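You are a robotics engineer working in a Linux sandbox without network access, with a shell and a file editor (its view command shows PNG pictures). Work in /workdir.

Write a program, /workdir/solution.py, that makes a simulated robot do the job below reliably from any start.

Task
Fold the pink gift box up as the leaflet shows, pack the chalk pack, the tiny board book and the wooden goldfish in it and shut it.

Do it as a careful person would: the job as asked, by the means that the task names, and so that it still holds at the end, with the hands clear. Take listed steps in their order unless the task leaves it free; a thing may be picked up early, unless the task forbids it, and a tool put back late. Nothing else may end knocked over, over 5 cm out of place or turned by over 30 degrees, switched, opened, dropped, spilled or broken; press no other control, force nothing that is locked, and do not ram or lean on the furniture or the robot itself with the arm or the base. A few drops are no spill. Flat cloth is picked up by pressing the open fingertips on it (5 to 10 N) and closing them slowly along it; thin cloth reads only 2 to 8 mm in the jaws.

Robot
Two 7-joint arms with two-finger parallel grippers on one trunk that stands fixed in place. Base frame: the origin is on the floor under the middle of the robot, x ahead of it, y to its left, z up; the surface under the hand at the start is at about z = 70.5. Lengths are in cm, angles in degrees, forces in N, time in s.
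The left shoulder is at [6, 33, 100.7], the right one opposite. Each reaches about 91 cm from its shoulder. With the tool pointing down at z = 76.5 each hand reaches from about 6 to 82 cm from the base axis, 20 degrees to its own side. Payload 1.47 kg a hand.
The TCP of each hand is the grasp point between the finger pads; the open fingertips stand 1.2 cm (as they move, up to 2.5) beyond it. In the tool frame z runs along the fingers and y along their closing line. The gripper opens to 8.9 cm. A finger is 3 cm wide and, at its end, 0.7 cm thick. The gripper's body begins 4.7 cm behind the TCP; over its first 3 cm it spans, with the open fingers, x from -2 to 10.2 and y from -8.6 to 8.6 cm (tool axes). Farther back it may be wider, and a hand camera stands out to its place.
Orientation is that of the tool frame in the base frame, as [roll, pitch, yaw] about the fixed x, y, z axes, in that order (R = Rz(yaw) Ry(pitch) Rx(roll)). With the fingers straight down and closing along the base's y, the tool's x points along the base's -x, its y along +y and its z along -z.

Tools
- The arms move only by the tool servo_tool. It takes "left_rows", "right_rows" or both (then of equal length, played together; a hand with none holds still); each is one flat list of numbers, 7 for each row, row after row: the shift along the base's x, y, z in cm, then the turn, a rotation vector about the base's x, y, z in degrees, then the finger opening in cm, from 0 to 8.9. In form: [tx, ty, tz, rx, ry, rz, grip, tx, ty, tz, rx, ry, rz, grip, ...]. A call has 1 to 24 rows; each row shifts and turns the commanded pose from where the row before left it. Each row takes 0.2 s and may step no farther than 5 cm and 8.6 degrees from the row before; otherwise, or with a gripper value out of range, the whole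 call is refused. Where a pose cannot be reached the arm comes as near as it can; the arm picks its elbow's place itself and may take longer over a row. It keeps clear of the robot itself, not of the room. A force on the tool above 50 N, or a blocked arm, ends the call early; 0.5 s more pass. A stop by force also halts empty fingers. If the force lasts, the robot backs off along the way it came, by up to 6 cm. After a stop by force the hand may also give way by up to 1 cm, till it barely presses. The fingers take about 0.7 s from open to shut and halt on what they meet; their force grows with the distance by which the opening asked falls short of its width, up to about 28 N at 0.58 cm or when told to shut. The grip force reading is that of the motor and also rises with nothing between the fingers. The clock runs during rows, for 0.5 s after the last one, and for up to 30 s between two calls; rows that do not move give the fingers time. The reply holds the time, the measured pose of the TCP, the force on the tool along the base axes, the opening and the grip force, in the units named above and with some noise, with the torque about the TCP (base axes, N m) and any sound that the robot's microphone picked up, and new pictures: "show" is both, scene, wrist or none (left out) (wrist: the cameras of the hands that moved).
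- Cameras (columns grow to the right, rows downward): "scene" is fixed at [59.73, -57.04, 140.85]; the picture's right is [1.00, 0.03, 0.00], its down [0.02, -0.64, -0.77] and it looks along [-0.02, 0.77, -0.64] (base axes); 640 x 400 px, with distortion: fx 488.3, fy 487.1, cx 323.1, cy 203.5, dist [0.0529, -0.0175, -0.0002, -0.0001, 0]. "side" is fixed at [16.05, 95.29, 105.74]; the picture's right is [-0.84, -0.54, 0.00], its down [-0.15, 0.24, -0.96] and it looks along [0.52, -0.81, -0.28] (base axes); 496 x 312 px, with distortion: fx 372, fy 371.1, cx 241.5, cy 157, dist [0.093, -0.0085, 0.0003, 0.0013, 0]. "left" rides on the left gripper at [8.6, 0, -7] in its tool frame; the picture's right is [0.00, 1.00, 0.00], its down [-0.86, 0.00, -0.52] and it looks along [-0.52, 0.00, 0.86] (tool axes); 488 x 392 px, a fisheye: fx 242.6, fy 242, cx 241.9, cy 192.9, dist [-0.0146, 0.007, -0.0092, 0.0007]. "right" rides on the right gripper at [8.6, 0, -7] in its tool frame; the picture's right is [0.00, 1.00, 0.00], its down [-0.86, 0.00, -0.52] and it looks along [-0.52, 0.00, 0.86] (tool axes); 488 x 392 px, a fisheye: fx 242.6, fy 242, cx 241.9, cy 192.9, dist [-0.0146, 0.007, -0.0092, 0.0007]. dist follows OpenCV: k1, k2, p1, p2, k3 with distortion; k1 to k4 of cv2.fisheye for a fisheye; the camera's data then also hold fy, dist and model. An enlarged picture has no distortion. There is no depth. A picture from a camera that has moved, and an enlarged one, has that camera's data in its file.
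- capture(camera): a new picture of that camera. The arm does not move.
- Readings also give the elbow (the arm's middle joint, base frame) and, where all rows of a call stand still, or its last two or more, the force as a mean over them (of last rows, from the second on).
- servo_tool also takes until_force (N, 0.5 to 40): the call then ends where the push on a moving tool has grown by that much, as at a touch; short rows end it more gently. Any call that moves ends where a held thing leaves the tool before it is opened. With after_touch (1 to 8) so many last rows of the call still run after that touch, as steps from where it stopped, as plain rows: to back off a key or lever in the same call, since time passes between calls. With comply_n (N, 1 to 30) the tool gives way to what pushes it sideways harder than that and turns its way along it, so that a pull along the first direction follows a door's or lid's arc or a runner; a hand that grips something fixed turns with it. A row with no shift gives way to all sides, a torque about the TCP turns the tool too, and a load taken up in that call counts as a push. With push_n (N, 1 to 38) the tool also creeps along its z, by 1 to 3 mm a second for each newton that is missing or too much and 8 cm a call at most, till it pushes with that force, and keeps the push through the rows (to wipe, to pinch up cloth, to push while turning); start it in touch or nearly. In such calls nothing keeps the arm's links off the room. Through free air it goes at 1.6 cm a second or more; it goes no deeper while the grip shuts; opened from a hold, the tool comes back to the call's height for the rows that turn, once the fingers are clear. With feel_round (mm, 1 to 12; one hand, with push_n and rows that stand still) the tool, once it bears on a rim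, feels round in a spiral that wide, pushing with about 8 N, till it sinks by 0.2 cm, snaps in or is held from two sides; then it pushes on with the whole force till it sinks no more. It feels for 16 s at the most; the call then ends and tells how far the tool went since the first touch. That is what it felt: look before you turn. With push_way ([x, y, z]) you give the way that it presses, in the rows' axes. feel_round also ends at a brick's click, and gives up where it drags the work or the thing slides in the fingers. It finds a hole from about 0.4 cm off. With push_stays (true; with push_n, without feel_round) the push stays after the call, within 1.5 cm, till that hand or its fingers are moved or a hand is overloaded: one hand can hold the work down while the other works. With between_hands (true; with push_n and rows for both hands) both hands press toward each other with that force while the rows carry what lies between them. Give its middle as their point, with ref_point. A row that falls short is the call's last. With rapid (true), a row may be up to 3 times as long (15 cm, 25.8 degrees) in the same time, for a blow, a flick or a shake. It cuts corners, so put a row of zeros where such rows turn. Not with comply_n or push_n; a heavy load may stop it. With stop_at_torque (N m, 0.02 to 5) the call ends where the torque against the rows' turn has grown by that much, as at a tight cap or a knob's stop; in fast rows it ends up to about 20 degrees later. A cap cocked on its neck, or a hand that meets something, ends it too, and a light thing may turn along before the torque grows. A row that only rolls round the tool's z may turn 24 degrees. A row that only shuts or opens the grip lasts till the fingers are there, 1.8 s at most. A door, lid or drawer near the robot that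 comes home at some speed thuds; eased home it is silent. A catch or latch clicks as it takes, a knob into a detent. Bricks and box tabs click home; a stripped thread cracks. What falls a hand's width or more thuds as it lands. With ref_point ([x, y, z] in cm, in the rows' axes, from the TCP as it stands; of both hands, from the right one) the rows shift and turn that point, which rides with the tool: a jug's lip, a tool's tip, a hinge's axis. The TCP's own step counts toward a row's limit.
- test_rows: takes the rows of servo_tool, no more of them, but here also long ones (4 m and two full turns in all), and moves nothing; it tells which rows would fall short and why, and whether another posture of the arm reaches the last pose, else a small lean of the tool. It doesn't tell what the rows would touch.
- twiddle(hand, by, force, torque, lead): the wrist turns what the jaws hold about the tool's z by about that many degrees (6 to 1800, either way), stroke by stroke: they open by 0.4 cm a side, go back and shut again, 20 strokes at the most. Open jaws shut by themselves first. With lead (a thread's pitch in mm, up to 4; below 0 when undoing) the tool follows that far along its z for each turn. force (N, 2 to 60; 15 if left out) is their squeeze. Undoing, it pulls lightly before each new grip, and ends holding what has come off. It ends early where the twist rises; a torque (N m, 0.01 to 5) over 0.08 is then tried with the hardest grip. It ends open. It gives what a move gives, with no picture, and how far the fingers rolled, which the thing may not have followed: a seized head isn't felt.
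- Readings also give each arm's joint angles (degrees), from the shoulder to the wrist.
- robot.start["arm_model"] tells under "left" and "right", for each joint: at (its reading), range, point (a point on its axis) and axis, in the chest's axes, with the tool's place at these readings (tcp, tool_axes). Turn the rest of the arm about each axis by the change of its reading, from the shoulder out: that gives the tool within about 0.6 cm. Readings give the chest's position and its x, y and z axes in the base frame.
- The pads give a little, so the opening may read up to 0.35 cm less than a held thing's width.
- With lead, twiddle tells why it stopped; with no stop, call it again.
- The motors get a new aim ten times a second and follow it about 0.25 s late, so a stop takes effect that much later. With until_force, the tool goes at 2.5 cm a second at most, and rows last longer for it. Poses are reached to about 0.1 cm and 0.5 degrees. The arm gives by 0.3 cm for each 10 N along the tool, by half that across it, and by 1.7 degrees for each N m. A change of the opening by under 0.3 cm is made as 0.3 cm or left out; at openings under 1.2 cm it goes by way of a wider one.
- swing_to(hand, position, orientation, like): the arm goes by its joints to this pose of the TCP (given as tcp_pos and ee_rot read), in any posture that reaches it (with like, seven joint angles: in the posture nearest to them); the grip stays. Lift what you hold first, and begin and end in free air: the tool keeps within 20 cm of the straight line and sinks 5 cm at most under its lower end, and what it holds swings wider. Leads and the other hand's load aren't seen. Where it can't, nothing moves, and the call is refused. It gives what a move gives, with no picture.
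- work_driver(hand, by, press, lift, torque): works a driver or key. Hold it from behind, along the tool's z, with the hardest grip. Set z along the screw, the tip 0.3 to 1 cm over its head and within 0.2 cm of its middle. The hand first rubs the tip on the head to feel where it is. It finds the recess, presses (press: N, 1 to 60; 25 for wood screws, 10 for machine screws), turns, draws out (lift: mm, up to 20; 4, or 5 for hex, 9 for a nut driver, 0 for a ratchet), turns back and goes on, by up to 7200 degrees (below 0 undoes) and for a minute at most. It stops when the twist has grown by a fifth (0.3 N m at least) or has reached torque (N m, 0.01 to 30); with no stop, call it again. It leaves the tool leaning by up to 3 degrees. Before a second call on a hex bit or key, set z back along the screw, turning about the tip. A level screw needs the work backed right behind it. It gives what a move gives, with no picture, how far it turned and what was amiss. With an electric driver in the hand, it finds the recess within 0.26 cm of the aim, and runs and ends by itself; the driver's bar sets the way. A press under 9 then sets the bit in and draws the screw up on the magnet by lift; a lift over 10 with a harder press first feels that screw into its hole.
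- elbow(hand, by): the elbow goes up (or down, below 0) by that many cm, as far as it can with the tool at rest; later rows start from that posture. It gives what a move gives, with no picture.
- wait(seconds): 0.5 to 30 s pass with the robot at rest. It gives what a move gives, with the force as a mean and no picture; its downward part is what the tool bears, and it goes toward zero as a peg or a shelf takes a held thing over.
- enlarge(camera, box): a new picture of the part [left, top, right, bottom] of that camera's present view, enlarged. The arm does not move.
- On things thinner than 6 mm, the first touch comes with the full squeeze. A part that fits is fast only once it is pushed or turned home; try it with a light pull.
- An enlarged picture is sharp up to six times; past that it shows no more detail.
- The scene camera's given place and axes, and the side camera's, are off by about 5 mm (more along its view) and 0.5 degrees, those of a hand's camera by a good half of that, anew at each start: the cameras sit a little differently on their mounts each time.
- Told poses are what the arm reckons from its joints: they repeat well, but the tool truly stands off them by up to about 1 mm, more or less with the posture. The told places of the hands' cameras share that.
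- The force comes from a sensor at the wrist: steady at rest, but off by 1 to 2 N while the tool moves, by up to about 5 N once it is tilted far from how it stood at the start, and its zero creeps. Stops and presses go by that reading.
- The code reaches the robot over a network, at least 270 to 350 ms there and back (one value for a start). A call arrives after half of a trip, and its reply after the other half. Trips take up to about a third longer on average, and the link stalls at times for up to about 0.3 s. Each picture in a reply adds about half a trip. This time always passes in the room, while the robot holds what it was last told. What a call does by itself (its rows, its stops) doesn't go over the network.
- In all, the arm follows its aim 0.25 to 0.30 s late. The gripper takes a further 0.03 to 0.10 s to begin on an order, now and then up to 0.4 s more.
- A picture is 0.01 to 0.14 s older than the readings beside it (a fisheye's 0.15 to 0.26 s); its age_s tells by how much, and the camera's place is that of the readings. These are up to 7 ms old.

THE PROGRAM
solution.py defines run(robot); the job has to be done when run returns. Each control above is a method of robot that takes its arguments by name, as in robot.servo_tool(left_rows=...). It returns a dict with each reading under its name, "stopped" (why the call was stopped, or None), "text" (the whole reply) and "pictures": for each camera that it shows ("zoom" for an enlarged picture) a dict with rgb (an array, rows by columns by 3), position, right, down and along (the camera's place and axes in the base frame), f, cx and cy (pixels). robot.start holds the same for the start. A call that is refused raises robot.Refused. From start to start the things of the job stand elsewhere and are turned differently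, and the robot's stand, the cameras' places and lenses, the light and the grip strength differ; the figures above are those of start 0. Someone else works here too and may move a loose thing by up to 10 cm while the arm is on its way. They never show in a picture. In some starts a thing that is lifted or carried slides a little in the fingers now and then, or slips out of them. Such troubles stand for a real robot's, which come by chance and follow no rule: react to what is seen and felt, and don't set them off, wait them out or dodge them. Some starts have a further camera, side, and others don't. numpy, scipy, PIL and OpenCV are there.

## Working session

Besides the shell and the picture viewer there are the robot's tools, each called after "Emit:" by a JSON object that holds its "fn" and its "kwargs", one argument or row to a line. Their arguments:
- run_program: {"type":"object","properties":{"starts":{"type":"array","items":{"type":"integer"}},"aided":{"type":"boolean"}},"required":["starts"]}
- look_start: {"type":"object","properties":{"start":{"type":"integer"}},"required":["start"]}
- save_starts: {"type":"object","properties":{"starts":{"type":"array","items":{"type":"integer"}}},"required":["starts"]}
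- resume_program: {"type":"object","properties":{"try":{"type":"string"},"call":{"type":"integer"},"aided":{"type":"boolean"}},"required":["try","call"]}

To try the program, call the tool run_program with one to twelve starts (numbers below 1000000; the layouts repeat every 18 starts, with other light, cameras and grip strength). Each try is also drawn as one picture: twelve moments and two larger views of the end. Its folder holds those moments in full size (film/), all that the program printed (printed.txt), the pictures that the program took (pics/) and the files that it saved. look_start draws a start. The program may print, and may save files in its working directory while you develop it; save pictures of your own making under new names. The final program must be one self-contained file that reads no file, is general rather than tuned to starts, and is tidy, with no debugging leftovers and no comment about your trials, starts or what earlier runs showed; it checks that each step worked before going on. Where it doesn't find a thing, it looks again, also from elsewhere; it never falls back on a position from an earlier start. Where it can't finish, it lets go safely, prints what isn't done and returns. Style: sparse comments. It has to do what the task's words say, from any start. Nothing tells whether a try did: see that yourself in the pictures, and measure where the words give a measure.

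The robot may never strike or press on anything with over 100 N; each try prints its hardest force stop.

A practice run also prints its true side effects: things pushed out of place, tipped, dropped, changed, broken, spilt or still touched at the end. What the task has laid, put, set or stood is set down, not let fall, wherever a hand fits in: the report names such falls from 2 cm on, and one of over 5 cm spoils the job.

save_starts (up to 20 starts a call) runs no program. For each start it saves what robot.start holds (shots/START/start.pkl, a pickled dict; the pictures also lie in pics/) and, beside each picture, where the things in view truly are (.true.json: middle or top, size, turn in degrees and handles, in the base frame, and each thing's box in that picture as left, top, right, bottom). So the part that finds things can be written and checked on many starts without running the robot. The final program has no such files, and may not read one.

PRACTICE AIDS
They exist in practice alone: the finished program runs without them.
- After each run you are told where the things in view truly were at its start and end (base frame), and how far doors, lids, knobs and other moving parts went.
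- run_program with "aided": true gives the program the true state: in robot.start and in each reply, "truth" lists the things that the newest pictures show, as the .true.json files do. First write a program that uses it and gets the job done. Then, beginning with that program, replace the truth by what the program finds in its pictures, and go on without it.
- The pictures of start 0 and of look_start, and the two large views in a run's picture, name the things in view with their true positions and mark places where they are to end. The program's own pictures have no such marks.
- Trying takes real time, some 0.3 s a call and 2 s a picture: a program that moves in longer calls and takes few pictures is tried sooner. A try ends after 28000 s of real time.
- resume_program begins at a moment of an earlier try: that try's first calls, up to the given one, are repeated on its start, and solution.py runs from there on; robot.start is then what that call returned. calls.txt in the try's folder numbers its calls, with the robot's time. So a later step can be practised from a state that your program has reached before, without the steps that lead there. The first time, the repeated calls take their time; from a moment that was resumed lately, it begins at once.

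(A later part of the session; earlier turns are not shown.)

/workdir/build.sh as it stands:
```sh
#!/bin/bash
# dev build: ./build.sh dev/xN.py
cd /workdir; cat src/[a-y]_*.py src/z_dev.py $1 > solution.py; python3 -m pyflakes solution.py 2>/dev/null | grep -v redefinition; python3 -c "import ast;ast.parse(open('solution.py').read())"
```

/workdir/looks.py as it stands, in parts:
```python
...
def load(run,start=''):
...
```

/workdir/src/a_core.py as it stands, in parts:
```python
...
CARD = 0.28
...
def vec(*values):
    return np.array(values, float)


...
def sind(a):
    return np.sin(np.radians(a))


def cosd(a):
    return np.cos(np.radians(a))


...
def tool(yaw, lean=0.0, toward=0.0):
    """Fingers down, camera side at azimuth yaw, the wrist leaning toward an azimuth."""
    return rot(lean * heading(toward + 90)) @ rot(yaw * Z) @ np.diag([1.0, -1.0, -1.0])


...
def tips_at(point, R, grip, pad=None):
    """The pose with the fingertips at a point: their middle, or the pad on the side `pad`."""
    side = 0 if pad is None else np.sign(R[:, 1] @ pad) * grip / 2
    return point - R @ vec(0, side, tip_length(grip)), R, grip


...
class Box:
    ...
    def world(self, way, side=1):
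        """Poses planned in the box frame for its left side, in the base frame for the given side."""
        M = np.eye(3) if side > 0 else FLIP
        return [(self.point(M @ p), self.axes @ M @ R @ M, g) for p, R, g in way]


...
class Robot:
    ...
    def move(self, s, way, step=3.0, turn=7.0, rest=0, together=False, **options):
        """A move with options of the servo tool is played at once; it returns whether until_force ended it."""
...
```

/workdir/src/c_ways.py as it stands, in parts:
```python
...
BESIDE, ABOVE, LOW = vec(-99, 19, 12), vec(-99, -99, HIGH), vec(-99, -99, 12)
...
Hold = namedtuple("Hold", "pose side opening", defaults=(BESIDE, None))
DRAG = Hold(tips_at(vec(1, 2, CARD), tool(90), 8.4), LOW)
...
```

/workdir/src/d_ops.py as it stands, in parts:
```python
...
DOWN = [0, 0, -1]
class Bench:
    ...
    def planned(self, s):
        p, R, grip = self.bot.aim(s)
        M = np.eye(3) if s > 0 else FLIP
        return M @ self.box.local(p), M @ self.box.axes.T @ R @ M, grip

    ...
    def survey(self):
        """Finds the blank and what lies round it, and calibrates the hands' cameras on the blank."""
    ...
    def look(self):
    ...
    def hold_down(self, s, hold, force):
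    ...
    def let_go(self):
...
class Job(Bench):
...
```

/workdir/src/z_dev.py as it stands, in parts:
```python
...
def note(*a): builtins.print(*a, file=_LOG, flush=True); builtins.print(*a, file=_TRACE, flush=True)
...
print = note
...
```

```bash
cd /workdir && grep -n -E "tuck|press_lid|look 4[3-9]" runs/067_start0/trace.txt | sed -n 1,32p | cut -c1-300; echo ======; grep -E "tuck|press_lid|shut" runs/067_start10/trace.txt | cut -c1-300; tail -12 runs/067_start10/log.txt
```

```text
323:# tuck the flap in 0 n 347 t 949.9
325:     348 t952 tuck/back_up/bring/ease:1109 R3 [-0.74 -8.42  4.41] F[2 1 3] w0.96 q[57,38,4,108,-84,42,131]   |  | d [-0.2  0.1  1. ]
326:     350 t954 tuck/back_up/bring/take_along:1201 L3 [-9.5   3.27 27.44] F[0 0 0] w8.88 q[-1,-39,5,151,20,57,96] R0 [-0.81 -8.46  4.41] F[1 1 4] w0.96   |  | d [-0.2  0.   1. ]
327:     352 t957 tuck/back_up/bring/look/views:980 L8 [-9.36  7.75 27.44] F[0 0 0] w8.88 q[-1,-39,6,151,19,57,96] R8 [-0.92 -8.22  4.4 ] F[0 0 5] w0.96 q[51,35,0,111,-106,27,135]   |  | d [-0.5  0.2  1.1]
329:     355 t965 tuck/back_up/look/views:980 L24 [-8.86  7.71 27.44] F[0 0 0] w8.88 q[-1,-39,6,151,19,57,96] R24 [-9.17 -9.26 27.18] F[0 0 0] w8.56 q[48,2,-1,116,9,43,113]   | lfe=90 lw=91 | d [-0.   0.2  0.6]
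330:     357 t967 tuck/back_up/look/views:980 L3 [-8.87  7.7  27.44] F[0 0 0] w8.88 q[-1,-39,6,151,19,57,96] R3 [-9.55 -7.76 27.16] F[0 1 0] w8.88 q[48,5,-1,114,12,46,118]   | lfe=90 lw=91 | d [-0.   0.2  0.9]
331: look 43 n 359 [49.3 20.1 13.2] d [0.  0.1 0.7] lw=94(91) rbe=84 err [ 0.04 -0.11 -0.25]  0.4s
332:     360 t974 tuck/back_up/now_holding/look/views:980 L24 [11.9   4.28  7.36] F[0 0 2] w0.00 q[-14,58,-2,71,46,96,-46] R24 [-9.73 -7.7  27.2 ] F[0 1 0] w8.88 q[48,4,-1,114,12,46,118]   | lbe=90 rbe=90 | d [-0.   0.1 -0. ]
333:     362 t977 tuck/back_up/now_holding/look/views:980 L7 [ 6.93 -0.06  4.38] F[0 0 1] w0.00 q[-10,52,0,88,48,85,-51] R7 [-9.73 -7.7  27.2 ] F[0 1 0] w8.88 q[48,4,0,114,12,46,118]   | lbe=90 rbe=90 | d [-0.   0.   0.5]
334: look 44 n 364 [49.3 20.2 14.4] d [-0.1  0.1  1.2] lbe=86(90) rbe=84(90) rfe=92 err [-0.03  0.1   0.7 ]  0.2s
340: look 45 n 370 [48.  19.8 15. ] d [-1.2 -0.4  0.6] flap=54 lid=48(46) err [-0.47 -0.11  0.33]  1.0s
341:# tuck the flap in 1 n 370 t 1004.0
343:     371 t1010 tuck/back_up/bring/clamp/holds/let_go:1124 L12 [10.3  18.94 12.07] F[0 0 1] w0.00 q[-26,50,-5,76,38,106,-55]   | flap=56 lfe=90 | d [ 0.5  0.1 -0.3]
344:     373 t1018 tuck/back_up/bring/clamp/pinch:1082 L18 [-5.8   8.6   9.36] F[0 0 0] w3.60 q[42,-17,-23,170,-118,34,143]   | flap=56 lfe=90 | d [ 0.5  0.1 -0.3]
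345:     375 t1022 tuck/back_up/bring/clamp/pinch:1082 L5 [-1.9   8.51  5.86] F[0 1 2] w3.60 q[43,0,-26,160,-133,32,161] {'until_force': 8} STOP | flap=63 lfe=90 | d [ 1.   0.1 -0.6]
346:tuck the flap in: the fingers meet something on their way in
350: look 46 n 380 [48.6 19.9 14.9] d [ 0.6  0.1 -0.1] lbe=86 rbe=84 rfe=92(90) err [-0.19 -0.07  0.16]  0.4s
351:# tuck the flap in 2 n 380 t 1028.5
353:   ! 381 tuck/back_up/bring/clamp/pinch:1082 ['left hand out of reach, approached as far as the arm can: row 4 (row 4: joint 4 at its end (1 is at the shoulder); short by 1.4 cm']
354:     381 t1032 tuck/back_up/bring/clamp/pinch:1082 L11 [-6.47 16.26 22.58] F[0 0 0] w3.60 q[52,-97,-46,181,-90,79,75]   | lbe=90 | d [ 0.2  0.1 -0.3]
355:tuck the flap in: the left hand can't reach
362: look 47 n 388 [48.7 19.9 14.6] d [ 0.1 -0.  -0.3]  err [-0.08 -0.1  -0.37]  0.4s
363:# tuck the flap in 3 n 388 t 1044.9
365:   ! 389 tuck/back_up/bring/clamp/pinch:1082 ["left hand out of reach, approached as far as the arm can: row 12 (row 12: the arm would meet the robot's body; short by 1.8 cm and"]
366:     389 t1052 tuck/back_up/bring/clamp/pinch:1082 L20 [-6.01 18.52 17.85] F[0 0 0] w4.28 q[15,-60,-41,181,-76,28,78]   | lbe=90 | d [0.1 0.1 0.1]
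367:tuck the flap in: the left hand can't reach
372: look 48 n 394 [48.7 19.9 14.6] d [-0.  -0.  -0.1]  err [-0.11 -0.11 -0.43]  0.4s
======
# tuck the flap in 0 n 344 t 931.0
     345 t934 tuck/back_up/bring/ease:1109 R3 [-0.65 -8.48  4.42] F[1 0 4] w0.96 q[40,36,7,112,-106,32,134]   |  | d [-0.1  0.   1. ]
     347 t937 tuck/back_up/bring/take_along:1201 L5 [ 0.25  7.8  27.92] F[0 0 0] w8.87 q[-27,-3,30,117,22,62,95] R0 [-0.74 -8.53  4.46] F[ 0 -1  4] w0.96   |  | d [-0.2  0.   0.7]
     349 t941 tuck/back_up/bring/look/views:980 L10 [-5.16  8.85 27.91] F[0 0 0] w8.87 q[-27,-3,30,117,22,62,95] R10 [-0.97 -8.46  4.41] F[-2  1  5] w0.96 q[45,38,10,107,-81,50,133]   |  | d [-0.5  0.2  1.6]
     352 t948 tuck/back_up/look/views:980 L24 [-4.61  8.87 27.91] F[1 0 0] w8.87 q[-27,-3,30,117,22,62,95] R24 [ -4.43 -11.62  27.07] F[0 0 0] w8.87 q[35,5,3,112,14,48,107]   | lt=90 lw=93 | d [-0.1  0.   0.6]
     355 t956 tuck/back_up/now_holding/look/views:980 L24 [-4.62  8.85 27.91] F[0 0 0] w8.87 q[-27,-3,30,117,22,62,95] R24 [8.81 0.01 4.38] F[ 0 -1  0] w0.00 q[14,73,15,53,52,66,-22]   | lbe=90 rbe=90 | d [-0.1  0.   0.4]
     357 t958 tuck/back_up/now_holding/look/views:980 L3 [-4.61  8.85 27.9 ] F[0 0 0] w8.87 q[-27,-3,30,117,22,62,95] R3 [ 6.83 -0.    4.35] F[ 0 -1  0] w0.00 q[15,68,14,61,55,63,-25]   | lbe=90 rbe=90 | d [-0.1  0.  -0. ]
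# shut the lid 0 n 365 t 983.6
     366 t989 press_lid/back_up/bring/clamp/holds/let_go:1124 R12 [  9.99 -18.99  12.05] F[ 0 -1  0] w0.00 q[-3,42,11,94,54,73,-37]   | rfe=90 | d [0.2 0.  0.1]
     368 t994 press_lid/back_up/bring/clamp/pinch:1082 L22 [-5.82  8.55  9.29] F[0 0 0] w3.45 q[7,4,3,146,161,18,-167]   | flap=100 | d [0.2 0.  0.6]
     370 t998 press_lid/back_up/bring/clamp/pinch:1082 L5 [-2.1   8.55  5.92] F[0 0 0] w3.45 q[16,16,-5,138,162,21,-167] {'until_force': 8} STOP | flap=92 lid=88 | d [ 2.6 -1.3 -9.3]
shut the lid: the fingers meet something on their way in
  plan FOR_SHUTTING 1 [ 55.75  14.   -18.  ] lack [0.] [0.] 0.5s
 look 41 n 351 [ 55.4  14.2 -17.2] d [-0.4  0.2  0.8]  err [ 0.08 -0.03 -0.53]  0.2s
 look 42 n 354 [ 55.4  14.2 -17.1] d [0.  0.  0.1] lt=96(90) lw=96(93) err [ 0.09 -0.01 -0.54]  0.2s
 look 43 n 359 [ 55.4  14.2 -17.2] d [-0.  -0.  -0.2] lbe=86(90) lt=96(90) err [ 0.07 -0.04 -0.15]  0.2s
 look 44 n 365 [ 54.3  14.6 -18.5] d [-1.1  0.4 -1.2] flap=98 lt=96(90) lid=80(77) err [-0.2  -0.04 -0.13]  0.6s
# shut the lid 0 n 365 t 983.6
  plan FOR_SHUTTING 1 [ 55.75  14.   -18.  ] lack [0.] [0.] 0.5s
shut the lid: the fingers meet something on their way in
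   swing 373 retreat:1142 left [-32  -5  24  22 -97  17  99]
 look 45 n 378 [ 56.8  13.4 -27.9] d [ 2.5 -1.1 -9.4] flap=98(92) lbe=86 lt=96(90) lid=89(88) err [-0.12  0.12 -0.06]  0.9s
 look 46 n 380 [ 56.7  13.4 -27.8] d [-0.   0.   0.1] lt=96(90) err [-0.16  0.13 -0.17]  0.5s
END n 380 t 1020.9
```

```bash
cd /workdir && cat runs/067_start7/log.txt | cut -c1-220; echo; cat runs/067_start16/log.txt | cut -c1-220
```

```text
calibrate 0.000 [ 59.46  21.83 -38.43] err [-0.04  0.13  0.07] [0.09 0.27 0.69 0.61 0.4  0.07] [-0.12 -0.18  0.43 -0.21  0.6  -0.01] 3.4s []
survey edge 41.0 tray [ 57.   -23.25  93.     0.59] things cm2 630.1875
  toy wooden goldfish n 2 [ 52.59 -16.88  93.37   6.84   3.36] ([52.5, -17.3, 71.9], 100)
# fold the front wall 0 n 5 t 16.4
  plan FOR_FRONT -1 [48.5 22.   0. ] lack [0.] [0.] 0.6s
 look 1 n 12 [ 59.6  21.7 -38.4] d [ 0.1 -0.1  0.1]  err [0.1  0.01 0.06]  0.1s
 look 2 n 17 [ 49.   23.6 -19.9] d [  0.5   1.6 -19.9]  err [-0.11  0.1   0.31]  0.3s
   swing 18 fold_front/bring/look:1049 right [ 53  -9 -60   0  22   1 -15]
  plan FOR_FRONT -1 [48.5 24.   6. ] lack [0.] [0.] 0.5s
 look 3 n 24 [ 48.3  23.9 -18.8] d [ -0.2  -0.1 -24.8]  err [0.02 0.13 0.06]  3.5s
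  plan FOR_FRONT -1 [48.5 24.   6. ] lack [0.] [0.] 0.4s
 look 4 n 28 [ 48.   24.  -18.3] d [ -0.5   0.  -24.3]  err [0.02 0.2  0.07]  3.3s
  plan FOR_FRONT -1 [48.5 24.   6. ] lack [0.] [0.] 0.4s
 look 5 n 32 [ 48.   23.9 -17.9] d [ -0.5  -0.1 -23.9]  err [0.02 0.2  0.21]  3.4s
fold the front wall: the box doesn't go where it is needed
   ! 37 look/go_to_look:993 ['left hand out of reach, approached as far as the arm can: row 4 (row 4: the arm would meet the other arm; short by 0.8 cm and 7.0 ']
fold the front wall: the left hand can't reach
   swing 39 retreat:1142 left [ -81  -72  108    6  -60  -35 -315]
 look 6 n 45 [ 48.   23.9 -18.2] d [ 0.   0.  -0.3]  err [0.05 0.2  0.08]  0.2s
# fold the front wall 2 n 45 t 115.5
  plan FOR_FRONT -1 [48.5 20.   6. ] lack [0.] [0.] 0.6s
 look 7 n 52 [ 48.   23.9 -17.9] d [-0.1  0.   0.3]  err [-0.01  0.24  0.2 ]  0.1s
 look 8 n 57 [ 48.1  21.9 -16.8] d [ -0.4   1.9 -22.8]  err [0.02 0.1  0.03]  4.5s
  plan FOR_FRONT -1 [48.5 20.   6. ] lack [0.] [0.] 0.5s
 look 9 n 60 [ 48.   20.9 -16.2] d [ -0.5   0.9 -22.2]  err [-0.12  0.09  0.37]  0.4s
  plan FOR_FRONT -1 [47.5 20.   6. ] lack [0.] [0.] 0.6s
 look 10 n 64 [ 47.9  20.7 -16.2] d [  0.4   0.7 -22.2]  err [-0.14  0.12  0.1 ]  0.4s
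  plan FOR_FRONT -1 [47.5 20.   6. ] lack [0.] [0.] 0.5s
 look 11 n 68 [ 47.8  20.7 -16.3] d [  0.3   0.7 -22.3]  err [-0.03  0.2   0.13]  0.4s
fold the front wall: the box doesn't go where it is needed
   ! 73 look/go_to_look:993 ['left hand out of reach, approached as far as the arm can: row 5 (row 5: joint 7 at its end (1 is at the shoulder); short by 0.7 cm']
fold the front wall: the left hand can't reach
   swing 75 retreat:1142 left [ -67  -91  118    7  -76  -56 -310]
 look 12 n 81 [ 47.7  20.7 -16.4] d [-0.1 -0.  -0.1]  err [ 0.01  0.19 -0.07]  0.2s
exit
END n 81 t 204.1

   swing 4 survey:1010 left [-53  -5  55   1  -9  -3   7]
calibrate 0.000 [46.31 30.38 10.45] err [0.11 0.08 0.05] [ 0.39  0.36  0.32  0.24  0.03 -0.11] [-0.63 -0.16  0.19 -0.21  0.3   0.02] 3.5s []
survey edge 36.25 tray [ 52.75 -22.75  87.     0.67] things cm2 1098.875
  toy chalk pack n 2 [ 48.15 -28.81  81.87   7.71   4.28] ([47.8, -29.0, 71.9], 82)
# fold the front wall 0 n 7 t 21.6
  plan FOR_FRONT -1 [42.75 20.   12.  ] lack [0.] [0.] 0.8s
 look 1 n 14 [46.4 30.3 10.5] d [ 0.1 -0.1  0.1]  err [ 0.2  -0.02  0.11]  0.1s
 look 2 n 18 [43.  19.6 13.9] d [ 0.3 -0.4  1.9]  err [0.04 0.08 0.14]  0.2s
   swing 19 fold_front/bring/look:1049 right [ 54 -11 -63   0  25   2 -17]
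 look 3 n 28 [43.1 19.4 13.9] d [ 0.  -0.2 -0.1]  err [ 0.06 -0.01  0.13]  0.1s
 look 4 n 33 [43.3 19.3 15.2] d [ 0.3 -0.1  1.4] front=84(82) err [ 0.03 -0.1   0.09]  0.3s
# lift the lid 0 n 33 t 97.8
 look 5 n 40 [43.3 19.6 15. ] d [-0.   0.3 -0.2]  err [-0.    0.01 -0.14]  0.2s
 look 6 n 50 [43.2 19.5 15.8] d [-0.1 -0.1  0.9] lid=13(13) err [ 0.02  0.04 -0.04]  0.4s
# lift the back wall 0 n 50 t 149.5
 look 7 n 57 [43.1 19.4 15.7] d [-0.1 -0.1 -0.1]  err [-0.05  0.03 -0.34]  0.2s
 look 8 n 62 [43.1 19.5 15.5] d [-0.   0.1 -0.3] back=26(24) lid=18(19) err [-0.06 -0.01 -0.22]  0.5s
# fold the back wall 0 n 62 t 193.3
 look 9 n 69 [43.1 19.4 15.5] d [ 0.  -0.1 -0. ]  err [-0.06  0.05 -0.27]  0.2s
 look 10 n 77 [43.1 19.2 15.3] d [-0.1 -0.1 -0.1] back=84(86) front=76(76) lid=27(24) err [-0.11 -0.05 -0.61]  1.6s
# fold the right ears 0 n 77 t 251.3
  plan FOR_EARS -1 [ 43.75  24.   -12.  ] lack [0.] [0.] 0.6s
 look 11 n 83 [43.2 19.2 15.3] d [ 0.1 -0.1  0. ] back=83(83) front=90(90) err [ 0.11 -0.02  0.26]  0.4s
 look 12 n 86 [ 43.8  24.  -12.1] d [ 0.  -0.  -0.1]  err [ 0.05 -0.11  0.21]  0.5s
   ! 93 look/views:980 ['right hand out of reach, approached as far as the arm can: row 10 (row 10: joint 1 at its end (1 is at the shoulder); short by 0.5']
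fold the right ears: the right hand can't reach
   swing 95 retreat:1142 right [-122   32   93   33 -114   84  128]
 look 13 n 101 [ 43.8  24.1 -12.2] d [ 0.1  0.1 -0.1] back=74 front=81(82) rbe=83(82) rfe=87(85) err [ 0.15  0.03 -0.29]  2.3s
# fold the left ears 0 n 101 t 331.6
 look 14 n 106 [ 44.   23.9 -12.7] d [ 0.1 -0.2 -0.5] front=90(90) err [-0.    0.1  -0.37]  0.3s
 look 15 n 115 [ 44.1  24.  -12.3] d [0.1 0.1 0.5] back=75(75) lbe=87(86) lfe=88(86) err [ 0.03 -0.04 -0.25]  6.3s
   swing 116 look:1049 left [ 138  -62 -144   -1   22    3  -20]
# square the lid 0 n 117 t 400.5
 look 16 n 126 [ 44.1  24.  -12. ] d [-0.   0.   0.3] back=84(84) lid=-2(2) err [ 0.03 -0.04 -0.25] NET []  5.4s
# raise the left wall 0 n 126 t 424.5
  plan FOR_SIDE 1 [ 48.75  24.   -12.  ] lack [0.] [0.] 0.8s
 look 17 n 133 [ 48.5  23.9 -12.3] d [-0.2 -0.1 -0.3] back=84(79) err [0.25 0.1  0.31] NET []  5.5s
 look 18 n 152 [ 48.8  23.6 -12.9] d [ 0.3 -0.3 -0.6] back=69(70) li=18 lo=47 lt=30 err [-0.04 -0.08 -0.63]  7.7s
# lock the left wall 0 n 152 t 485.9
 look 19 n 165 [ 48.5  23.5 -12.3] d [-0.3 -0.2  0.7] li=66(67) lo=46 lt=28 err [-0.12 -0.54 -0.16]  8.9s
# lock the left wall 1 n 165 t 529.6
 look 20 n 178 [ 48.7  23.3 -12.2] d [ 0.2 -0.1  0.1] back=75(76) li=67(69) lo=45 lt=31 err [-0.03 -0.57  0.09]  9.5s
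# lock the left wall 2 n 178 t 574.9
 look 21 n 193 [ 48.7  23.7 -12.3] d [ 0.   0.4 -0.1] back=75(80) li=92(73) lo=90 lt=88 err [-0.03 -0.37  0.09] NET ['left inner']  8.5s
# lock the left wall 3 n 193 t 622.1
 look 22 n 205 [ 48.7  23.4 -12.3] d [ 0.  -0.3  0. ] back=89(82) li=90(76) lo=90 lt=90 err [ 0.    0.3  -0.02] NET ['left inner']  8.7s
# raise the right wall 0 n 205 t 668.7
raise the right wall: the fingers meet something on their way in
 look 23 n 217 [ 48.6  23.5 -11.1] d [-0.1  0.1  1.1] back=89 lo=90(53) lt=90(33) lw=0(57) err [ 0.1  -0.1  -1.15] NET ['left wing', 'left top', 'left outer']  9.2s
# raise the right wall 1 n 217 t 699.8
raise the right wall: the fingers meet something on their way in
 look 24 n 225 [ 48.7  23.4 -11.2] d [ 0.1 -0.1 -0.1] back=85 front=82 err [0.12 0.01 0.27]  1.1s
# raise the right wall 2 n 225 t 723.8
raise the right wall: the fingers meet something on their way in
 look 25 n 233 [ 48.7  23.4 -11.3] d [ 0.  -0.  -0.1]  err [ 0.03 -0.01 -0.06]  0.4s
# raise the right wall 3 n 233 t 739.5
raise the right wall: the fingers meet something on their way in
 look 26 n 241 [ 48.8  23.4 -11.3] d [ 0. -0. -0.]  err [ 0.05 -0.05 -0.3 ]  0.3s
exit
END n 241 t 753.4
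```

```bash
cd /workdir && awk '$1>=83 && $1<=135' runs/067_start16/trace.txt | grep -v "^ look\|^#" | cut -c1-260; sed -n 335,340p runs/067_start0/trace.txt | cut -c1-300
```

```text
     84 t275 fold_ears/steady/bring/take_along:1201 L0 [-5.52  4.27  3.21] F[0 0 2] w0.28 R2 [-7.26 -3.61 27.45] F[0 0 0] w8.88 q[57,5,-3,112,10,47,120]   
     85 t278 fold_ears/steady/bring/look/views:980 L12 [-5.43  4.3   3.23] F[0 0 1] w0.28 q[-50,13,40,147,32,39,40] R12 [ -4.3  -11.38  27.46] F[ 0  0 -1] w8.88 q[57,5,-3,112,10,47,120]   
     87 t282 fold_ears/steady/press:1102 L7 [-5.42  4.27  3.21] F[-2 -1  9] w0.32 q[-50,13,40,147,32,39,40] {'push_n': 9}  
     88 t288 look/views:980 L0 [-5.42  4.28  3.2 ] F[-2  0  7] w0.28 R24 [  5.98 -12.44   1.82] F[1 0 0] w0.00 q[37,37,0,114,97,36,-18]   
     89 t293 look/views:980 L0 [-5.26  4.46  3.17] F[-1  1  9] w0.32 R24 [ 3.35 -5.56  2.26] F[-1  2  0] w0.00 q[89,50,-35,100,173,7,-66]   
     90 t299 look/views:980 L0 [-5.27  4.45  3.17] F[0 1 8] w0.32 R24 [ -0.98 -19.01  12.03] F[ 0  2 -1] w0.00 q[91,9,-40,138,152,14,-61]   
     91 t305 look/views:980 L0 [-5.27  4.44  3.17] F[-1  2  8] w0.32 R24 [-1.79 -9.15  2.15] F[ 0  0 -2] w0.00 q[96,42,-40,121,151,28,-40]   
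     92 t311 look/views:980 L0 [-5.27  4.45  3.17] F[-1  2  9] w0.28 R24 [ -3.   -12.     3.49] F[ 0  2 -1] w0.00 q[100,36,-42,128,155,28,-46]   
     93 t314 look/views:980 L0 [-5.29  4.38  3.16] F[0 2 9] w0.28 R14 [ -4.43 -15.44  25.87] F[ 0  1 -1] w6.40 q[175,-40,-93,100,127,-56,-26]   
     94 t316 retreat:1138 L0 [-5.29  4.38  3.16] F[-1  2  9] w0.28 R2 [ -4.55 -15.77  26.62] F[ 0  1 -1] w8.88 q[175,-40,-93,100,127,-56,-26]   
     95 t320 retreat:1142 L0 [-5.29  4.37  3.15] F[-1  2  8] w0.28 R0 [ -4.54 -15.86  26.57] F[ 0  1 -1] w8.88   
     96 t322 retreat:1142 L0 [-5.29  4.37  3.15] F[-1  2  9] w0.28 R2 [ -4.57 -15.8   26.63] F[ 0  1 -1] w8.88 q[52,-8,1,133,14,28,102]   
     97 t323 retreat/let_go/ease:1109 L3 [-5.46  4.26  3.19] F[0 0 1] w0.28 q[-50,13,40,147,32,39,40]   
     98 t327 retreat:1138 L13 [-5.54 18.97 11.92] F[-1  0  1] w4.00 q[-58,10,29,128,19,64,37]   
     99 t330 look/go_to_look:993 L7 [-5.16  8.86 27.86] F[0 0 0] w8.88 q[-53,-34,33,138,36,77,72]   
     100 t332 look/views:980 L5 [-5.14  8.92 27.88] F[0 0 1] w8.88 q[-53,-33,33,138,36,77,72] R5 [ -4.29 -11.35  27.44] F[ 0  1 -1] w8.88 q[51,5,3,112,9,47,121]   
     102 t338 fold_ears/steady/clamp/pinch:1082 R11 [-5.36 -7.76  9.45] F[ 0  0 -1] w4.84 q[59,23,2,122,53,10,112]   
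     103 t342 fold_ears/steady/clamp/pinch:1082 R5 [-5.39 -4.28  3.45] F[ 0  1 -1] w4.84 q[58,36,6,112,60,6,105] {'until_force': 8}  
     104 t347 fold_ears/steady/clamp/pinch:1087 R12 [-5.4  -4.21  3.28] F[ 0  1 -1] w0.28 q[58,36,6,112,60,6,105]   
     105 t348 fold_ears/steady/clamp/now_holding/look/views:980 L2 [-5.21  8.73 27.88] F[0 1 1] w8.88 q[-53,-33,33,138,36,77,72] R0 [-5.41 -4.21  3.29] F[ 0  1 -1] w0.28   
     107 t352 fold_ears/steady/press:1102 R7 [-5.48 -3.88  3.26] F[-1 -2  8] w0.28 q[56,36,7,112,61,5,103] {'push_n': 9}  
     108 t357 look/views:980 L24 [ 8.81 11.33  1.04] F[-1  2  5] w0.00 q[-41,68,43,74,-9,87,4] R0 [-5.48 -3.82  3.24] F[-1 -3 10] w0.28   
     109 t363 look/views:980 L24 [2.5  7.75 2.74] F[1 4 1] w0.00 q[-90,55,63,144,-2,18,-25] R0 [-5.46 -3.81  3.18] F[-1 -1  8] w0.32   
     110 t369 look/views:980 L24 [ 2.83 12.72  3.85] F[0 0 1] w0.00 q[-88,55,62,130,-2,38,-22] R0 [-5.43 -3.82  3.16] F[-1 -4 11] w0.28   
     111 t374 look/views:980 L24 [-4.46 12.17  2.01] F[-1  0  1] w0.00 q[-96,52,60,138,-5,40,-26] R0 [-5.39 -3.78  3.12] F[0 0 9] w0.32   
     112 t380 look/views:980 L24 [-2.1   6.39  2.1 ] F[0 1 1] w0.00 q[-82,51,58,134,-2,44,-15] R0 [-5.45 -3.78  3.08] F[-1 -2 10] w0.32   
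     113 t386 look/views:980 L24 [-4.91 12.5  27.07] F[-1  0  0] w7.08 q[-152,30,137,136,4,65,77] R0 [-5.42 -3.75  3.03] F[-1 -1  9] w0.32   
     114 t388 look/views:980 L5 [-5.16  8.9  27.75] F[0 0 0] w8.88 q[-150,35,144,141,-3,63,107] R0 [-5.43 -3.75  3.02] F[-1 -1  9] w0.32   
     116 t399 look:1049 L0 [-5.19  8.86 27.73] F[0 0 0] w8.88 R0 [-5.58 -3.79  2.99] F[-1  1  7] w0.28   
     117 t400 look:1049 L2 [-5.17  8.86 27.75] F[0 0 1] w8.88 q[-13,-27,0,140,20,66,87] R0 [-5.58 -3.79  2.98] F[-1  0  8] w0.32   
     118 t403 square_lid/pinch:1082 L8 [ 4.69  3.29 22.44] F[-1  0  0] w7.00 q[-6,-10,14,133,4,50,84] R0 [-5.62 -3.78  2.98] F[-1 -1 10] w0.32   | lw=62 | d [-0.   0.   0.3]
     120 t408 square_lid/pinch:1082 L5 [ 5.57  3.25 15.41] F[0 0 0] w7.00 q[-6,-2,14,137,2,38,86] R0 [-5.62 -3.77  2.94] F[-1 -1 10] w0.32 {'until_force': 8}  | lw=62 | d [-0.   0.   0.3]
     122 t413 square_lid/pinch:1087 L16 [ 5.62  3.26 14.84] F[0 0 0] w0.28 q[-6,-2,14,137,2,37,86] R0 [-5.58 -3.77  2.89] F[-1  0  8] w0.28   | lw=62 | d [-0.   0.   0.2]
     124 t419 look/views:980 L24 [ 6.46  3.32 15.02] F[1 0 3] w0.32 q[-4,12,14,117,-4,62,90] R0 [-5.6  -3.74  2.83] F[0 1 8] w0.32   
     125 t424 look/views:980 L20 [-5.18  8.9  27.86] F[-1  0  1] w8.88 q[-14,-27,1,140,20,67,87] R0 [-5.58 -3.76  2.76] F[0 1 9] w0.32   
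     127 t433 raise_side/steady/bring/ease:1109 R3 [-5.6  -3.84  2.7 ] F[0 3 4] w0.28 q[56,37,8,112,62,4,103]   |  | d [ 0.  -0.1 -0.5]
     129 t435 raise_side/steady/bring/take_along:1201 L3 [-0.52  9.92 27.8 ] F[0 0 1] w8.88 q[-13,-18,2,132,20,65,88] R0 [-5.62 -3.88  2.68] F[0 0 6] w0.28   |  | d [ 0.  -0.2 -0.3]
     131 t438 raise_side/steady/bring/look/views:980 L4 [-5.12  8.96 27.78] F[0 0 1] w8.88 q[-13,-18,2,132,20,65,88] R4 [-5.79 -3.92  2.68] F[-2  1  6] w0.28 q[55,40,3,106,57,10,104]   | back=79 | d [-0.2 -0.1 -0.3]
     134 t447 raise_side/steady/press:1102 R7 [-5.47 -3.84  2.62] F[-2 -1  8] w0.32 q[55,40,4,106,58,10,104] {'push_n': 9}  |  | d [ 0.1 -0.1 -0.3]
     365 t984 look/views:980 L0 [ 6.99 -0.31  4.37] F[0 0 2] w0.00 R24 [ 4.35 -1.11 17.13] F[-1  1  2] w6.92 q[43,45,-2,67,24,59,107]   
     366 t990 look/views:980 L0 [ 7.06 -0.23  4.45] F[3 1 2] w0.00 R24 [-0.3  -1.01 11.71] F[-5 -2  6] w4.92 q[51,51,-6,62,15,69,117]   
     367 t995 look/views:980 L0 [ 7.27 -0.22  4.44] F[6 1 1] w0.00 R24 [-2.07 -0.83  7.13] F[-7  0  4] w5.76 q[68,42,-17,93,1,35,130]   
     368 t1001 look/views:980 L0 [ 6.93 -0.32  4.38] F[0 0 1] w0.00 R24 [-4.16 -1.06 14.12] F[0 1 0] w7.44 q[60,41,-11,76,8,63,124]   
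     369 t1004 look/views:980 L0 [ 6.92 -0.33  4.37] F[0 0 1] w0.00 R10 [-9.4  -7.75 27.41] F[-1  0  0] w8.88 q[58,5,-10,112,12,47,116]   
 look 45 n 370 [48.  19.8 15. ] d [-1.2 -0.4  0.6] flap=54 lid=48(46) err [-0.47 -0.11  0.33]  1.0s
```

```bash
cd /workdir && awk '$1>=7 && $1<=40' runs/067_start7/trace.txt | grep -v "^ look\|^#" | cut -c1-240; ls runs/067_start7/pics | head -50; ls shots | head -30; cat dry.py
```

```text
     7 t27 fold_front/bring/drag/hold_down:1071 L10 [1.08 1.98 4.76] F[0 0 0] w8.28 q[17,34,-7,105,6,41,58]   
     8 t30 fold_front/bring/drag/hold_down:1071 L5 [1.02 2.07 0.55] F[0 0 0] w8.28 q[17,39,-7,105,7,36,57] {'until_force': 8}  
     9 t32 fold_front/bring/drag/hold_down:1073 L10 [1.22 2.06 0.18] F[-2 -2 10] w8.64 q[17,40,-7,104,7,36,58] {'push_n': 12}  
     10 t34 fold_front/bring/drag/hold_down:1076 L4 [1.17 2.07 0.18] F[-2 -2 12] w8.64 q[17,40,-7,104,7,36,58] {'push_n': 12}  
     11 t36 fold_front/bring/drag/hold_down/now_holding/look/views:980 L0 [1.17 2.07 0.18] F[-2 -2 12] w8.64 R2 [  9.13 -15.83  27.86] F[0 0 0] w8.87 q[-7,27,48,90,-8,58,138]   
     13 t39 fold_front/bring/drag/take_along:1201 L0 [0.98 2.07 0.18] F[-2 -2 12] w8.64 R8 [ -4.97 -27.24  27.46] F[0 0 0] w8.87 q[-18,-13,58,124,29,53,92]   
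     14 t41 fold_front/bring/drag/take_along:1201 L24 [-0.4   1.19  0.28] F[0 0 2] w8.48 q[19,37,-9,110,10,32,67] {'push_n': 12} STOP 
     15 t46 fold_front/bring/drag/take_along:1201 L21 [-11.52  -6.25   0.19] F[ 4  3 12] w8.68 q[32,21,-17,140,18,18,96] {'push_n': 12}  
     16 t48 fold_front/bring/look/views:980 L0 [-1.86  1.97  0.15] F[ 3  0 12] w8.68 R6 [ -4.27 -11.33  27.42] F[0 1 0] w8.87 q[-8,20,60,104,-6,53,111]   
     18 t51 fold_front/bring/look:1049 L0 [-2.34 -0.45  0.15] F[ 3  2 12] w8.68 R0 [ -0.07 -13.76  27.4 ] F[-1  0  0] w8.87   
     19 t53 fold_front/bring/look:1049 L0 [-2.35 -0.45  0.15] F[ 3  2 12] w8.68 R2 [ -0.07 -13.77  27.4 ] F[0 0 0] w8.87 q[43,11,2,103,15,54,96]   
     20 t55 fold_front/bring/drag/take_along:1201 L0 [-2.35 -0.45  0.15] F[ 3  1 12] w8.68 R4 [ 4.41 -8.44 27.84] F[-1  0  0] w8.87 q[42,27,0,80,17,65,114]   
     21 t57 fold_front/bring/drag/take_along:1201 L16 [-2.3  -1.15  0.23] F[1 0 3] w8.48 q[36,22,-19,140,20,20,108] {'push_n': 12} STOP 
     22 t60 fold_front/bring/drag/take_along:1201 L10 [-2.69 -1.66  0.23] F[ 4 -1 11] w8.68 q[41,22,-23,141,24,20,125] {'push_n': 12}  
     23 t61 fold_front/bring/look/views:980 L0 [-2.69 -0.77  0.23] F[ 3 -2 11] w8.68 R2 [ 0.69 -9.99 27.84] F[-1  0  0] w8.87 q[42,26,0,80,17,65,114]   
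     25 t67 fold_front/bring/drag/take_along:1201 L14 [-1.57 -2.04  0.16] F[0 0 3] w8.48 q[44,23,-26,139,26,21,136] {'push_n': 12} STOP 
     26 t70 fold_front/bring/drag/take_along:1201 L9 [-0.96 -2.35  0.18] F[-1  2 12] w8.64 q[48,25,-29,138,30,23,152] {'push_n': 12}  
     27 t71 fold_front/bring/look/views:980 L0 [-2.05 -1.78  0.18] F[ 0  2 11] w8.64 R2 [ 0.68 -9.99 27.84] F[-1  1  0] w8.87 q[42,26,0,80,17,65,114]   
     29 t78 fold_front/bring/drag/take_along:1201 L14 [ 0.86 -2.19  0.15] F[0 0 4] w8.51 q[53,29,-34,133,35,27,177] {'push_n': 12} STOP 
     30 t80 fold_front/bring/drag/take_along:1201 L4 [ 1.12 -2.32  0.18] F[-4 -1 11] w8.68 q[53,29,-34,133,36,28,177] {'push_n': 12}  
     31 t81 fold_front/bring/look/views:980 L0 [-0.41 -2.53  0.16] F[-5  2 12] w8.71 R2 [  0.66 -10.    27.82] F[-1  1  0] w8.87 q[42,26,0,80,17,65,114]   
     33 t86 retreat:1138 L0 [ 1.07 -2.23  0.16] F[-5  0 13] w8.71 R2 [ 5.07 -8.64 27.82] F[-1  0  0] w8.87 q[42,26,0,80,17,65,114]   
     34 t88 retreat/let_go:1124 L9 [ 1.21 -2.29  1.79] F[0 0 0] w8.41 q[60,28,-41,133,38,31,175]  STOP 
     35 t90 retreat/let_go:1124 L6 [ 1.18 -2.3  12.1 ] F[0 0 1] w8.41 q[92,28,-80,131,38,50,175]   
     36 t91 retreat:1138 L2 [ 1.18 -2.3  12.09] F[0 0 0] w8.41 q[92,28,-80,131,38,50,175]   
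     37 t93 look/go_to_look:993 L24 [ 1.15 -2.24 14.36] F[0 0 0] w8.41 q[94,69,-98,127,70,85,175]   
     38 t95 retreat:1138 L7 [ 0.37 -0.83 22.36] F[0 0 0] w8.71 q[94,66,-108,122,61,92,175]   
     39 t102 retreat:1142 L0 [ 0.39 -0.82 22.39] F[0 0 0] w8.71 R0 [ 5.1  -8.62 27.81] F[-1  0  0] w8.87   
     40 t103 retreat:1142 L2 [ 0.38 -0.81 22.36] F[0 0 0] w8.71 q[12,-6,0,128,1,57,-140]   
000_left.json
000_left.png
000_right.json
000_right.png
000_scene.json
000_scene.png
000_side.json
000_side.png
003_left.json
003_left.png
003_right.json
003_right.png
004_left.json
004_left.png
004_right.json
004_right.png
006_left.json
006_left.png
006_right.json
006_right.png
007_scene.json
007_scene.png
015_right.json
015_right.png
016_scene.json
016_scene.png
021_right.json
021_right.png
022_scene.json
022_scene.png
029_right.json
029_right.png
031_scene.json
031_scene.png
035_right.json
035_right.png
036_scene.json
036_scene.png
040_right.json
040_right.png
041_scene.json
041_scene.png
057_left.json
057_left.png
057_right.json
057_right.png
058_scene.json
058_scene.png
065_right.json
065_right.png
0
1
10
11
12
13
14
15
16
17
2
3
4
5
6
7
8
9
# dry run without physics: python3 dry.py [layouts]
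import sys,pickle,json,os,glob
os.makedirs('/tmp/dry%d'%os.getpid(),exist_ok=True)
code=''.join(open(f).read() for f in sorted(glob.glob('/workdir/src/*.py')))
chk=open('/workdir/chk.py').read().split('\n',2)[2]
EDGES=[40.5,40.5,35,45,35,50,45,40.5,40.5,40.5,45,45,40.5,40.5,40.5,40.5,35,45]
def stack():
    f=sys._getframe(1); names=[]
    while f: names.append(f.f_code.co_name); f=f.f_back
    return names
def one(n):
    G={}; os.chdir('/tmp/dry%d'%os.getpid()); exec(compile(code,'sol','exec'),G); exec(chk,G); np=G['np']; globals().update({k:G[k] for k in 'vec rot Rotation HAND tips_of TABLE Box TOYS PANELS'.split()})
    st=pickle.load(open(f'/workdir/shots/{n}/start.pkl','rb')); T={}; st.pop('truth',None)
    for c in ('scene','left','right'):
        for t in json.load(open(f'/workdir/shots/{n}/pics/000_{c}.true.json'))['things']: T[t['name']]=t
    JOB=G['JOB']; worst={}; G['MODE']['save']=False; TAG={}
    mv=G['Robot'].move
    def move(self,s,way,*a,**k):
        names=stack(); j=JOB[0]; ang=None
        if j.box is not None: ang=dict(j.box.angles)|(j.before if 'enter' in names else {})
        tag=('/'.join([x for x in names if (x in G['Job'].__dict__ or x in G['Bench'].__dict__) and x not in('go','do','work','fold_side')][::-1]),ang,'glide' in names or 'leave' in names or 'enter' in names)
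        opts={x:k.pop(x) for x in list(k) if x not in('step','turn','rest','together')}
        if opts or self.queue[-s] and not k.get('together'): self.play()
        n0=len(self.queue[s]); mv(self,s,way,*a,**k)
        for p in self.queue[s][n0:]: TAG.setdefault(tuple(p[0].round(2)),tag)
        return bool(opts) and self.play(**opts)
    G['Robot'].move=move
    class Fake:
        Refused=KeyError; start=st
        def __init__(s):
            s.p={h:(vec(*st[h+'_tcp_pos']),Rotation.from_euler('xyz',st[h+'_ee_rot'],degrees=True).as_matrix(),8.9) for h in HAND.values()}; s.t=0; s.arms={h:G['Arm'](st,h) for h in HAND.values()}
        def reply(s,stopped=None,text='',show=None):
            r={'t':round(s.t),'stopped':stopped,'text':text}; names=stack(); j=JOB[0]
            if show: r['pictures']={h:dict(st['pictures'][h]) for h in HAND.values()}; s.t+=2
            for h,(p,R,g) in s.p.items():
                if g==0 and 'pinch' in names: f=sys._getframe(1)
                while g==0 and 'pinch' in names:
                    if f.f_code.co_name=='pinch': g=f.f_locals['pose'][2]
                    f=f.f_back
                if g==0 and j.holder and HAND[j.holder]==h and j.held_at.opening: g=j.held_at.pose[2]
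                if 'take' in names and g<5 and abs(tips_of((p,R,g))[2]-72)<1: g+=.5
                r.update({h+'_tcp_pos':p,h+'_ee_rot':Rotation.from_matrix(R).as_euler('xyz',degrees=True),h+'_grip_width':g,h+'_wrist_force':[0,0,3],h+'_joint angles':s.arms[h].solve([(p,R)])[0][0] if show else np.zeros(7)})
            return r
        def servo_tool(s,left_rows=None,right_rows=None,until_force=None,show=None,**k):
            assert not(left_rows and right_rows) or len(left_rows)==len(right_rows)
            names=stack(); stop=None; PP={}
            for h,given in (('left',left_rows),('right',right_rows)):
                if not given: continue
                rows=np.reshape(given,(-1,7)); assert len(rows)<=24
                assert np.linalg.norm(rows[:,:3],axis=1).max()<=5 and np.linalg.norm(rows[:,3:6],axis=1).max()<=8.6 and 0<=rows[:,6].min() and rows[:,6].max()<=8.9,rows
                if until_force==2.5: rows=rows[:int(len(rows)*.48)]; stop='touch'
                P=PP[h]=[]
                for r in rows:
                    p,R,g=s.p[h]; s.p[h]=(p+r[:3],rot(r[3:6])@R,r[6]); P.append(s.p[h])
            dt=np.full(len(rows),.2)
            if until_force: dt=np.maximum(dt,np.linalg.norm(rows[:,:3],axis=1)/2.5)
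            s.t+=dt.sum()+.9
            j=JOB[0]; B=j.box
            for h,P in PP.items():
                m=s.arms[h].solve(P)[1]; o='left' if h=='right' else 'right'; tree=None
                for i,q in enumerate(P):
                    who,ang,free=TAG.get(tuple(q[0].round(2)),('?',None,False))
                    if m[i]>.3: worst[who+' REACH '+h]=min(worst.get(who+' REACH '+h,9),-m[i])
                    if not(CHECK and B is not None and j.room is not None and i%2==0): continue
                    loc=lambda q:(B.local(q[0]),B.axes.T@q[1],q[2])
                    if tree is None or o in PP: tree=G['cKDTree'](np.concatenate(list(G['hand_pts'](loc(PP[o][i] if o in PP else s.p[o])).values()))[::3])
                    pts=np.concatenate(list(G['hand_pts'](loc(q)).values()))[::3]; near=pts[(abs(pts[:,0]-8)<22)&(abs(pts[:,1])<24)&(pts[:,2]<25)]
                    D={'hands':tree.query(pts)[0].min()-1}
                    if not any(w in who for w in('take','stow','put_back')): D['room']=j.room.clearance(B.point(pts)).min()+.5
                    if len(near) and free and ang and ('leave' not in who or np.linalg.norm(tips_of(loc(q))*[1,1,1])>22): D.update({k:G['dist'](near,k,ang) for k in PANELS})
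                    for k,d in D.items():
                        key=who+' '+h[0]+' '+k
                        if d<.6: worst[key]=min(worst.get(key,9),d)
            return s.reply(stop,show=show)
        def swing_to(s,hand,position,orientation,like): s.p[hand]=(vec(*position),Rotation.from_euler('xyz',orientation,degrees=True).as_matrix(),s.p[hand][2]); return s.reply()
        def wait(s,seconds): s.t+=seconds; return s.reply()
    J=G['Job']; stowed=set()
    def spot(self,toy,view): self.toys[toy]=vec(*T[toy]['centre'][:2],T[toy]['yaw'],*TOYS[toy][:2]); return self.toys[toy]
    J.spot_toy=spot; so=J.stow
    def stow(self,toy,*a): so(self,toy,*a); stowed.add(toy)
    J.stow=stow
    G['find_toy']=lambda toy,*a: vec(*JOB[0].box.point(vec(.7,G['SLOTS'][toy][0],0))[:2],0,*TOYS[toy][:2]) if toy in stowed else None
    ss=J.lock_side
    def lock_side(self,s,f): ss(self,s,f); self.seated.add(s); self.box.angles.update({HAND[s] + " top": 90, HAND[s] + " inner": 90, "back": 89})
    J.lock_side=lock_side
    def upd(self,views): self.before={}; return True
    G['_update']=upd
    tp=G['true_place'](T); G['find_blank']=lambda v: tp; G['_calibrate']=lambda *a:0
    def rinit(self,views,place):
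        self.edge=EDGES[n%18]; t=([t for t in T.values() if 'tray' in t['name']]+[dict(centre=[55,-21],yaw=90,size=[27,20])])[0]; self.tray=vec(*t['centre'][:2],t['yaw'],1)
        tray=G['footprint']([G['rectangle'](*t['size'][:2])],self.tray,.3); self.from_tray=G['distance_to'](tray)-G['distance_to'](~tray); m=tray&False
        for t in T.values():
            if 'gift' in t['name'] or 'tray' in t['name'] or t['name'] in TOYS or 'size' not in t or max(t['size'][:2])>40: continue
            if 'leaflet' in t['name'] and not LEAF: continue
            m|=G['footprint']([G['rectangle'](*t['size'][:2])],vec(*t['centre'][:2],t['yaw']))
        self.from_things=G['distance_to'](m)
    G['Room'].__init__=rinit
    G['run'](Fake()); G['_LOG'].close()
    L=open('log.txt').read().split('\n')
    print('==',n,tp.round(),'edge',EDGES[n%18]); print('\n'.join(l for l in L if VERB or not l.startswith((' look','#','calib','survey'))).strip())
    print('; '.join('%s %.1f'%kv for kv in worst.items()))
CHECK='-c' in sys.argv; VERB='-v' in sys.argv; LEAF=True
for n in [int(a) for a in sys.argv[1:] if a[0]!='-']: one(n)
```

```bash
cd /workdir && python3 - <<'E'
import json
for n in range(18):
    T={}
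    for c in ('scene','left','right'):
        for t in json.load(open(f'shots/{n}/pics/000_{c}.true.json'))['things']: T[t['name']]=t
    b=T['pink gift box']; print(n,b['centre'][:2],round((b['yaw']+90+180)%360-180), [(k[:14],t['centre'][:2]) for k,t in T.items() if 'gift' not in k and k not in ("chalk pack","wooden goldfish","tiny board book") and 'centre' in t])
E
grep -h "plan" runs/067_start0/log.txt runs/067_start10/log.txt | cut -c1-100
cat > dev/x21.py <<'E'
def do(self):
    self.survey(); bot=self.bot
    def turn(hold, by, r=0.0, loops=1, force=12, turn=3):
        self.hold_down(1, hold, force)
        start=self.box.place.copy(); pl=self.planned(1)
        way=[Box(*(start+vec(r*(1-cosd(360*loops*f)), r*sind(360*loops*f), by*f))).world([pl],1)[0] for f in np.linspace(0,1,12*loops+1)[1:]]
        bot.move(1, way, step=1.2, turn=turn, rest=2, push_n=force, push_way=DOWN, push_stays=True)
        self.look(); note("TURNED", by, r, loops, force, (self.box.place-start).round(1))
    turn(DRAG, 20)
    turn(DRAG, 20, 2.0)
    turn(DRAG, -20, 1.0, 2)
    self.let_go()
    H=Hold(tips_at(vec(0, 11.7, CARD), tool(90-90), 8.4), LOW)
    H2=Hold(tips_at(vec(0, 11.7, CARD), tool(180), 8.4), LOW)
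    turn(H, 20)
    self.let_go()
    turn(DRAG, -20, force=5)
Job.do=do
E
./build.sh dev/x21.py
```

```text
0 [57.1, 28.6] 20 [('wooden play tr', [55.2, -6.6])]
1 [54.9, 15.7] 45 []
2 [50.4, 26.2] 5 [('wooden play tr', [48.8, -18.2])]
3 [62.2, 22.4] -5 [('wooden play tr', [60.6, -13.5])]
4 [55.0, 25.2] 15 [('wooden play tr', [53.7, -15.2]), ('green hexagon ', [75.8, -24.9]), ('blue cylinder ', [75.8, -14.3]), ('yellow triangl', [78.5, -19.3])]
5 [63.4, 33.1] 9 [('wooden play tr', [71.7, -4.2])]
6 [58.2, 26.5] -22 [('wooden play tr', [61.1, -13.0])]
7 [59.5, 21.7] -38 [('wooden play tr', [56.9, -23.8]), ('blue cylinder ', [80.8, -24.3]), ('blue stacking ', [78.5, -12.0]), ('red cube block', [83.0, -19.0]), ('yellow triangl', [83.5, -29.3]), ('green hexagon ', [80.8, -34.9])]
8 [57.3, 31.6] -16 [('wooden play tr', [60.7, -9.7]), ('blue cylinder ', [80.8, -9.3]), ('green hexagon ', [80.8, -19.9]), ('yellow triangl', [83.5, -14.3]), ('red cube block', [83.0, -4.0]), ('blue stacking ', [78.5, 3.0])]
9 [57.0, 28.5] -25 [('wooden play tr', [55.7, -12.4])]
10 [61.6, 17.0] 18 [('wooden play tr', [63.3, -24.1])]
11 [59.7, 20.1] -2 [('wooden play tr', [61.0, -15.2])]
12 [59.5, 20.1] 11 [('wooden play tr', [54.8, -17.9]), ('green hexagon ', [80.8, -19.9]), ('yellow triangl', [83.5, -14.3]), ('glockenspiel m', [71.2, -37.0]), ('blue cylinder ', [80.8, -9.3]), ('toy glockenspi', [80.0, -37.0]), ('red cube block', [83.0, -4.0]), ('middle birch d', [58.1, -17.8])]
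13 [56.2, 24.7] -36 [('wooden play tr', [57.2, -12.8]), ('green hexagon ', [80.8, -19.9]), ('blue cylinder ', [80.8, -9.3]), ('glockenspiel m', [71.2, -37.0]), ('yellow triangl', [83.5, -14.3]), ('middle birch d', [58.1, -17.8]), ('toy glockenspi', [80.0, -37.0])]
14 [58.1, 35.4] 2 [('wooden play tr', [59.0, -4.5]), ('middle birch d', [58.1, -12.8]), ('blue cylinder ', [80.8, -4.3])]
15 [55.4, 17.2] 22 [('wooden play tr', [57.3, -19.5])]
16 [46.2, 30.3] 10 [('wooden play tr', [52.8, -23.1]), ('glockenspiel m', [66.2, -37.0]), ('green hexagon ', [75.8, -19.9]), ('toy glockenspi', [75.0, -37.0])]
17 [61.1, 19.3] -11 [('wooden play tr', [63.1, -19.8]), ('blue cylinder ', [85.8, -19.3]), ('blue stacking ', [83.5, -7.0]), ('green hexagon ', [85.8, -29.9]), ('yellow triangl', [88.5, -24.3]), ('red cube block', [88.0, -14.0])]
  plan FOR_FRONT -1 [44.75 30.   30.  ] lack [0.] [0.] 0.7s
  plan FOR_BACK 1 [44.75 36.    6.  ] lack [0.] [0.] 0.6s
  plan FOR_EARS -1 [ 48.75  36.   -12.  ] lack [0.] [0.] 0.5s
  plan FOR_EARS 1 [48.75 36.   18.  ] lack [0.] [0.] 0.7s
  plan FOR_SIDE 1 [50.75 36.    6.  ] lack [0.] [0.] 0.6s
  plan FOR_SIDE -1 [ 49.75  36.   -12.  ] lack [0.] [0.] 0.6s
  plan FOR_PACKING -1 [47.75 22.    0.  ] lack [0.] [0.] 1.1s
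  plan FOR_SHUTTING -1 [49.75 20.   12.  ] lack [0.] [0.] 0.5s
  plan FOR_SHUTTING -1 [49.75 20.   12.  ] lack [0.] [0.] 0.7s
  plan FOR_SHUTTING -1 [49.75 20.   12.  ] lack [0.] [0.] 0.8s
  plan FOR_SHUTTING 1 [ 52.75  34.   -36.  ] lack [0.] [0.] 1.8s
  plan FOR_FRONT -1 [53.75 18.    6.  ] lack [0.] [0.] 0.5s
  plan FOR_BACK 1 [48.75 20.    6.  ] lack [0.] [0.] 0.6s
  plan FOR_EARS -1 [52.75 20.    0.  ] lack [0.] [0.] 0.6s
  plan FOR_EARS 1 [53.75 18.    6.  ] lack [0.] [0.] 0.6s
  plan FOR_SIDE -1 [53.75 18.   -6.  ] lack [0.] [0.] 0.6s
  plan FOR_WING 1 [53.75 16.    6.  ] lack [0.] [0.] 0.4s
  plan FOR_SHUTTING 1 [ 55.75  14.   -18.  ] lack [0.] [0.] 0.5s
  plan FOR_SHUTTING 1 [ 55.75  14.   -18.  ] lack [0.] [0.] 0.5s
```

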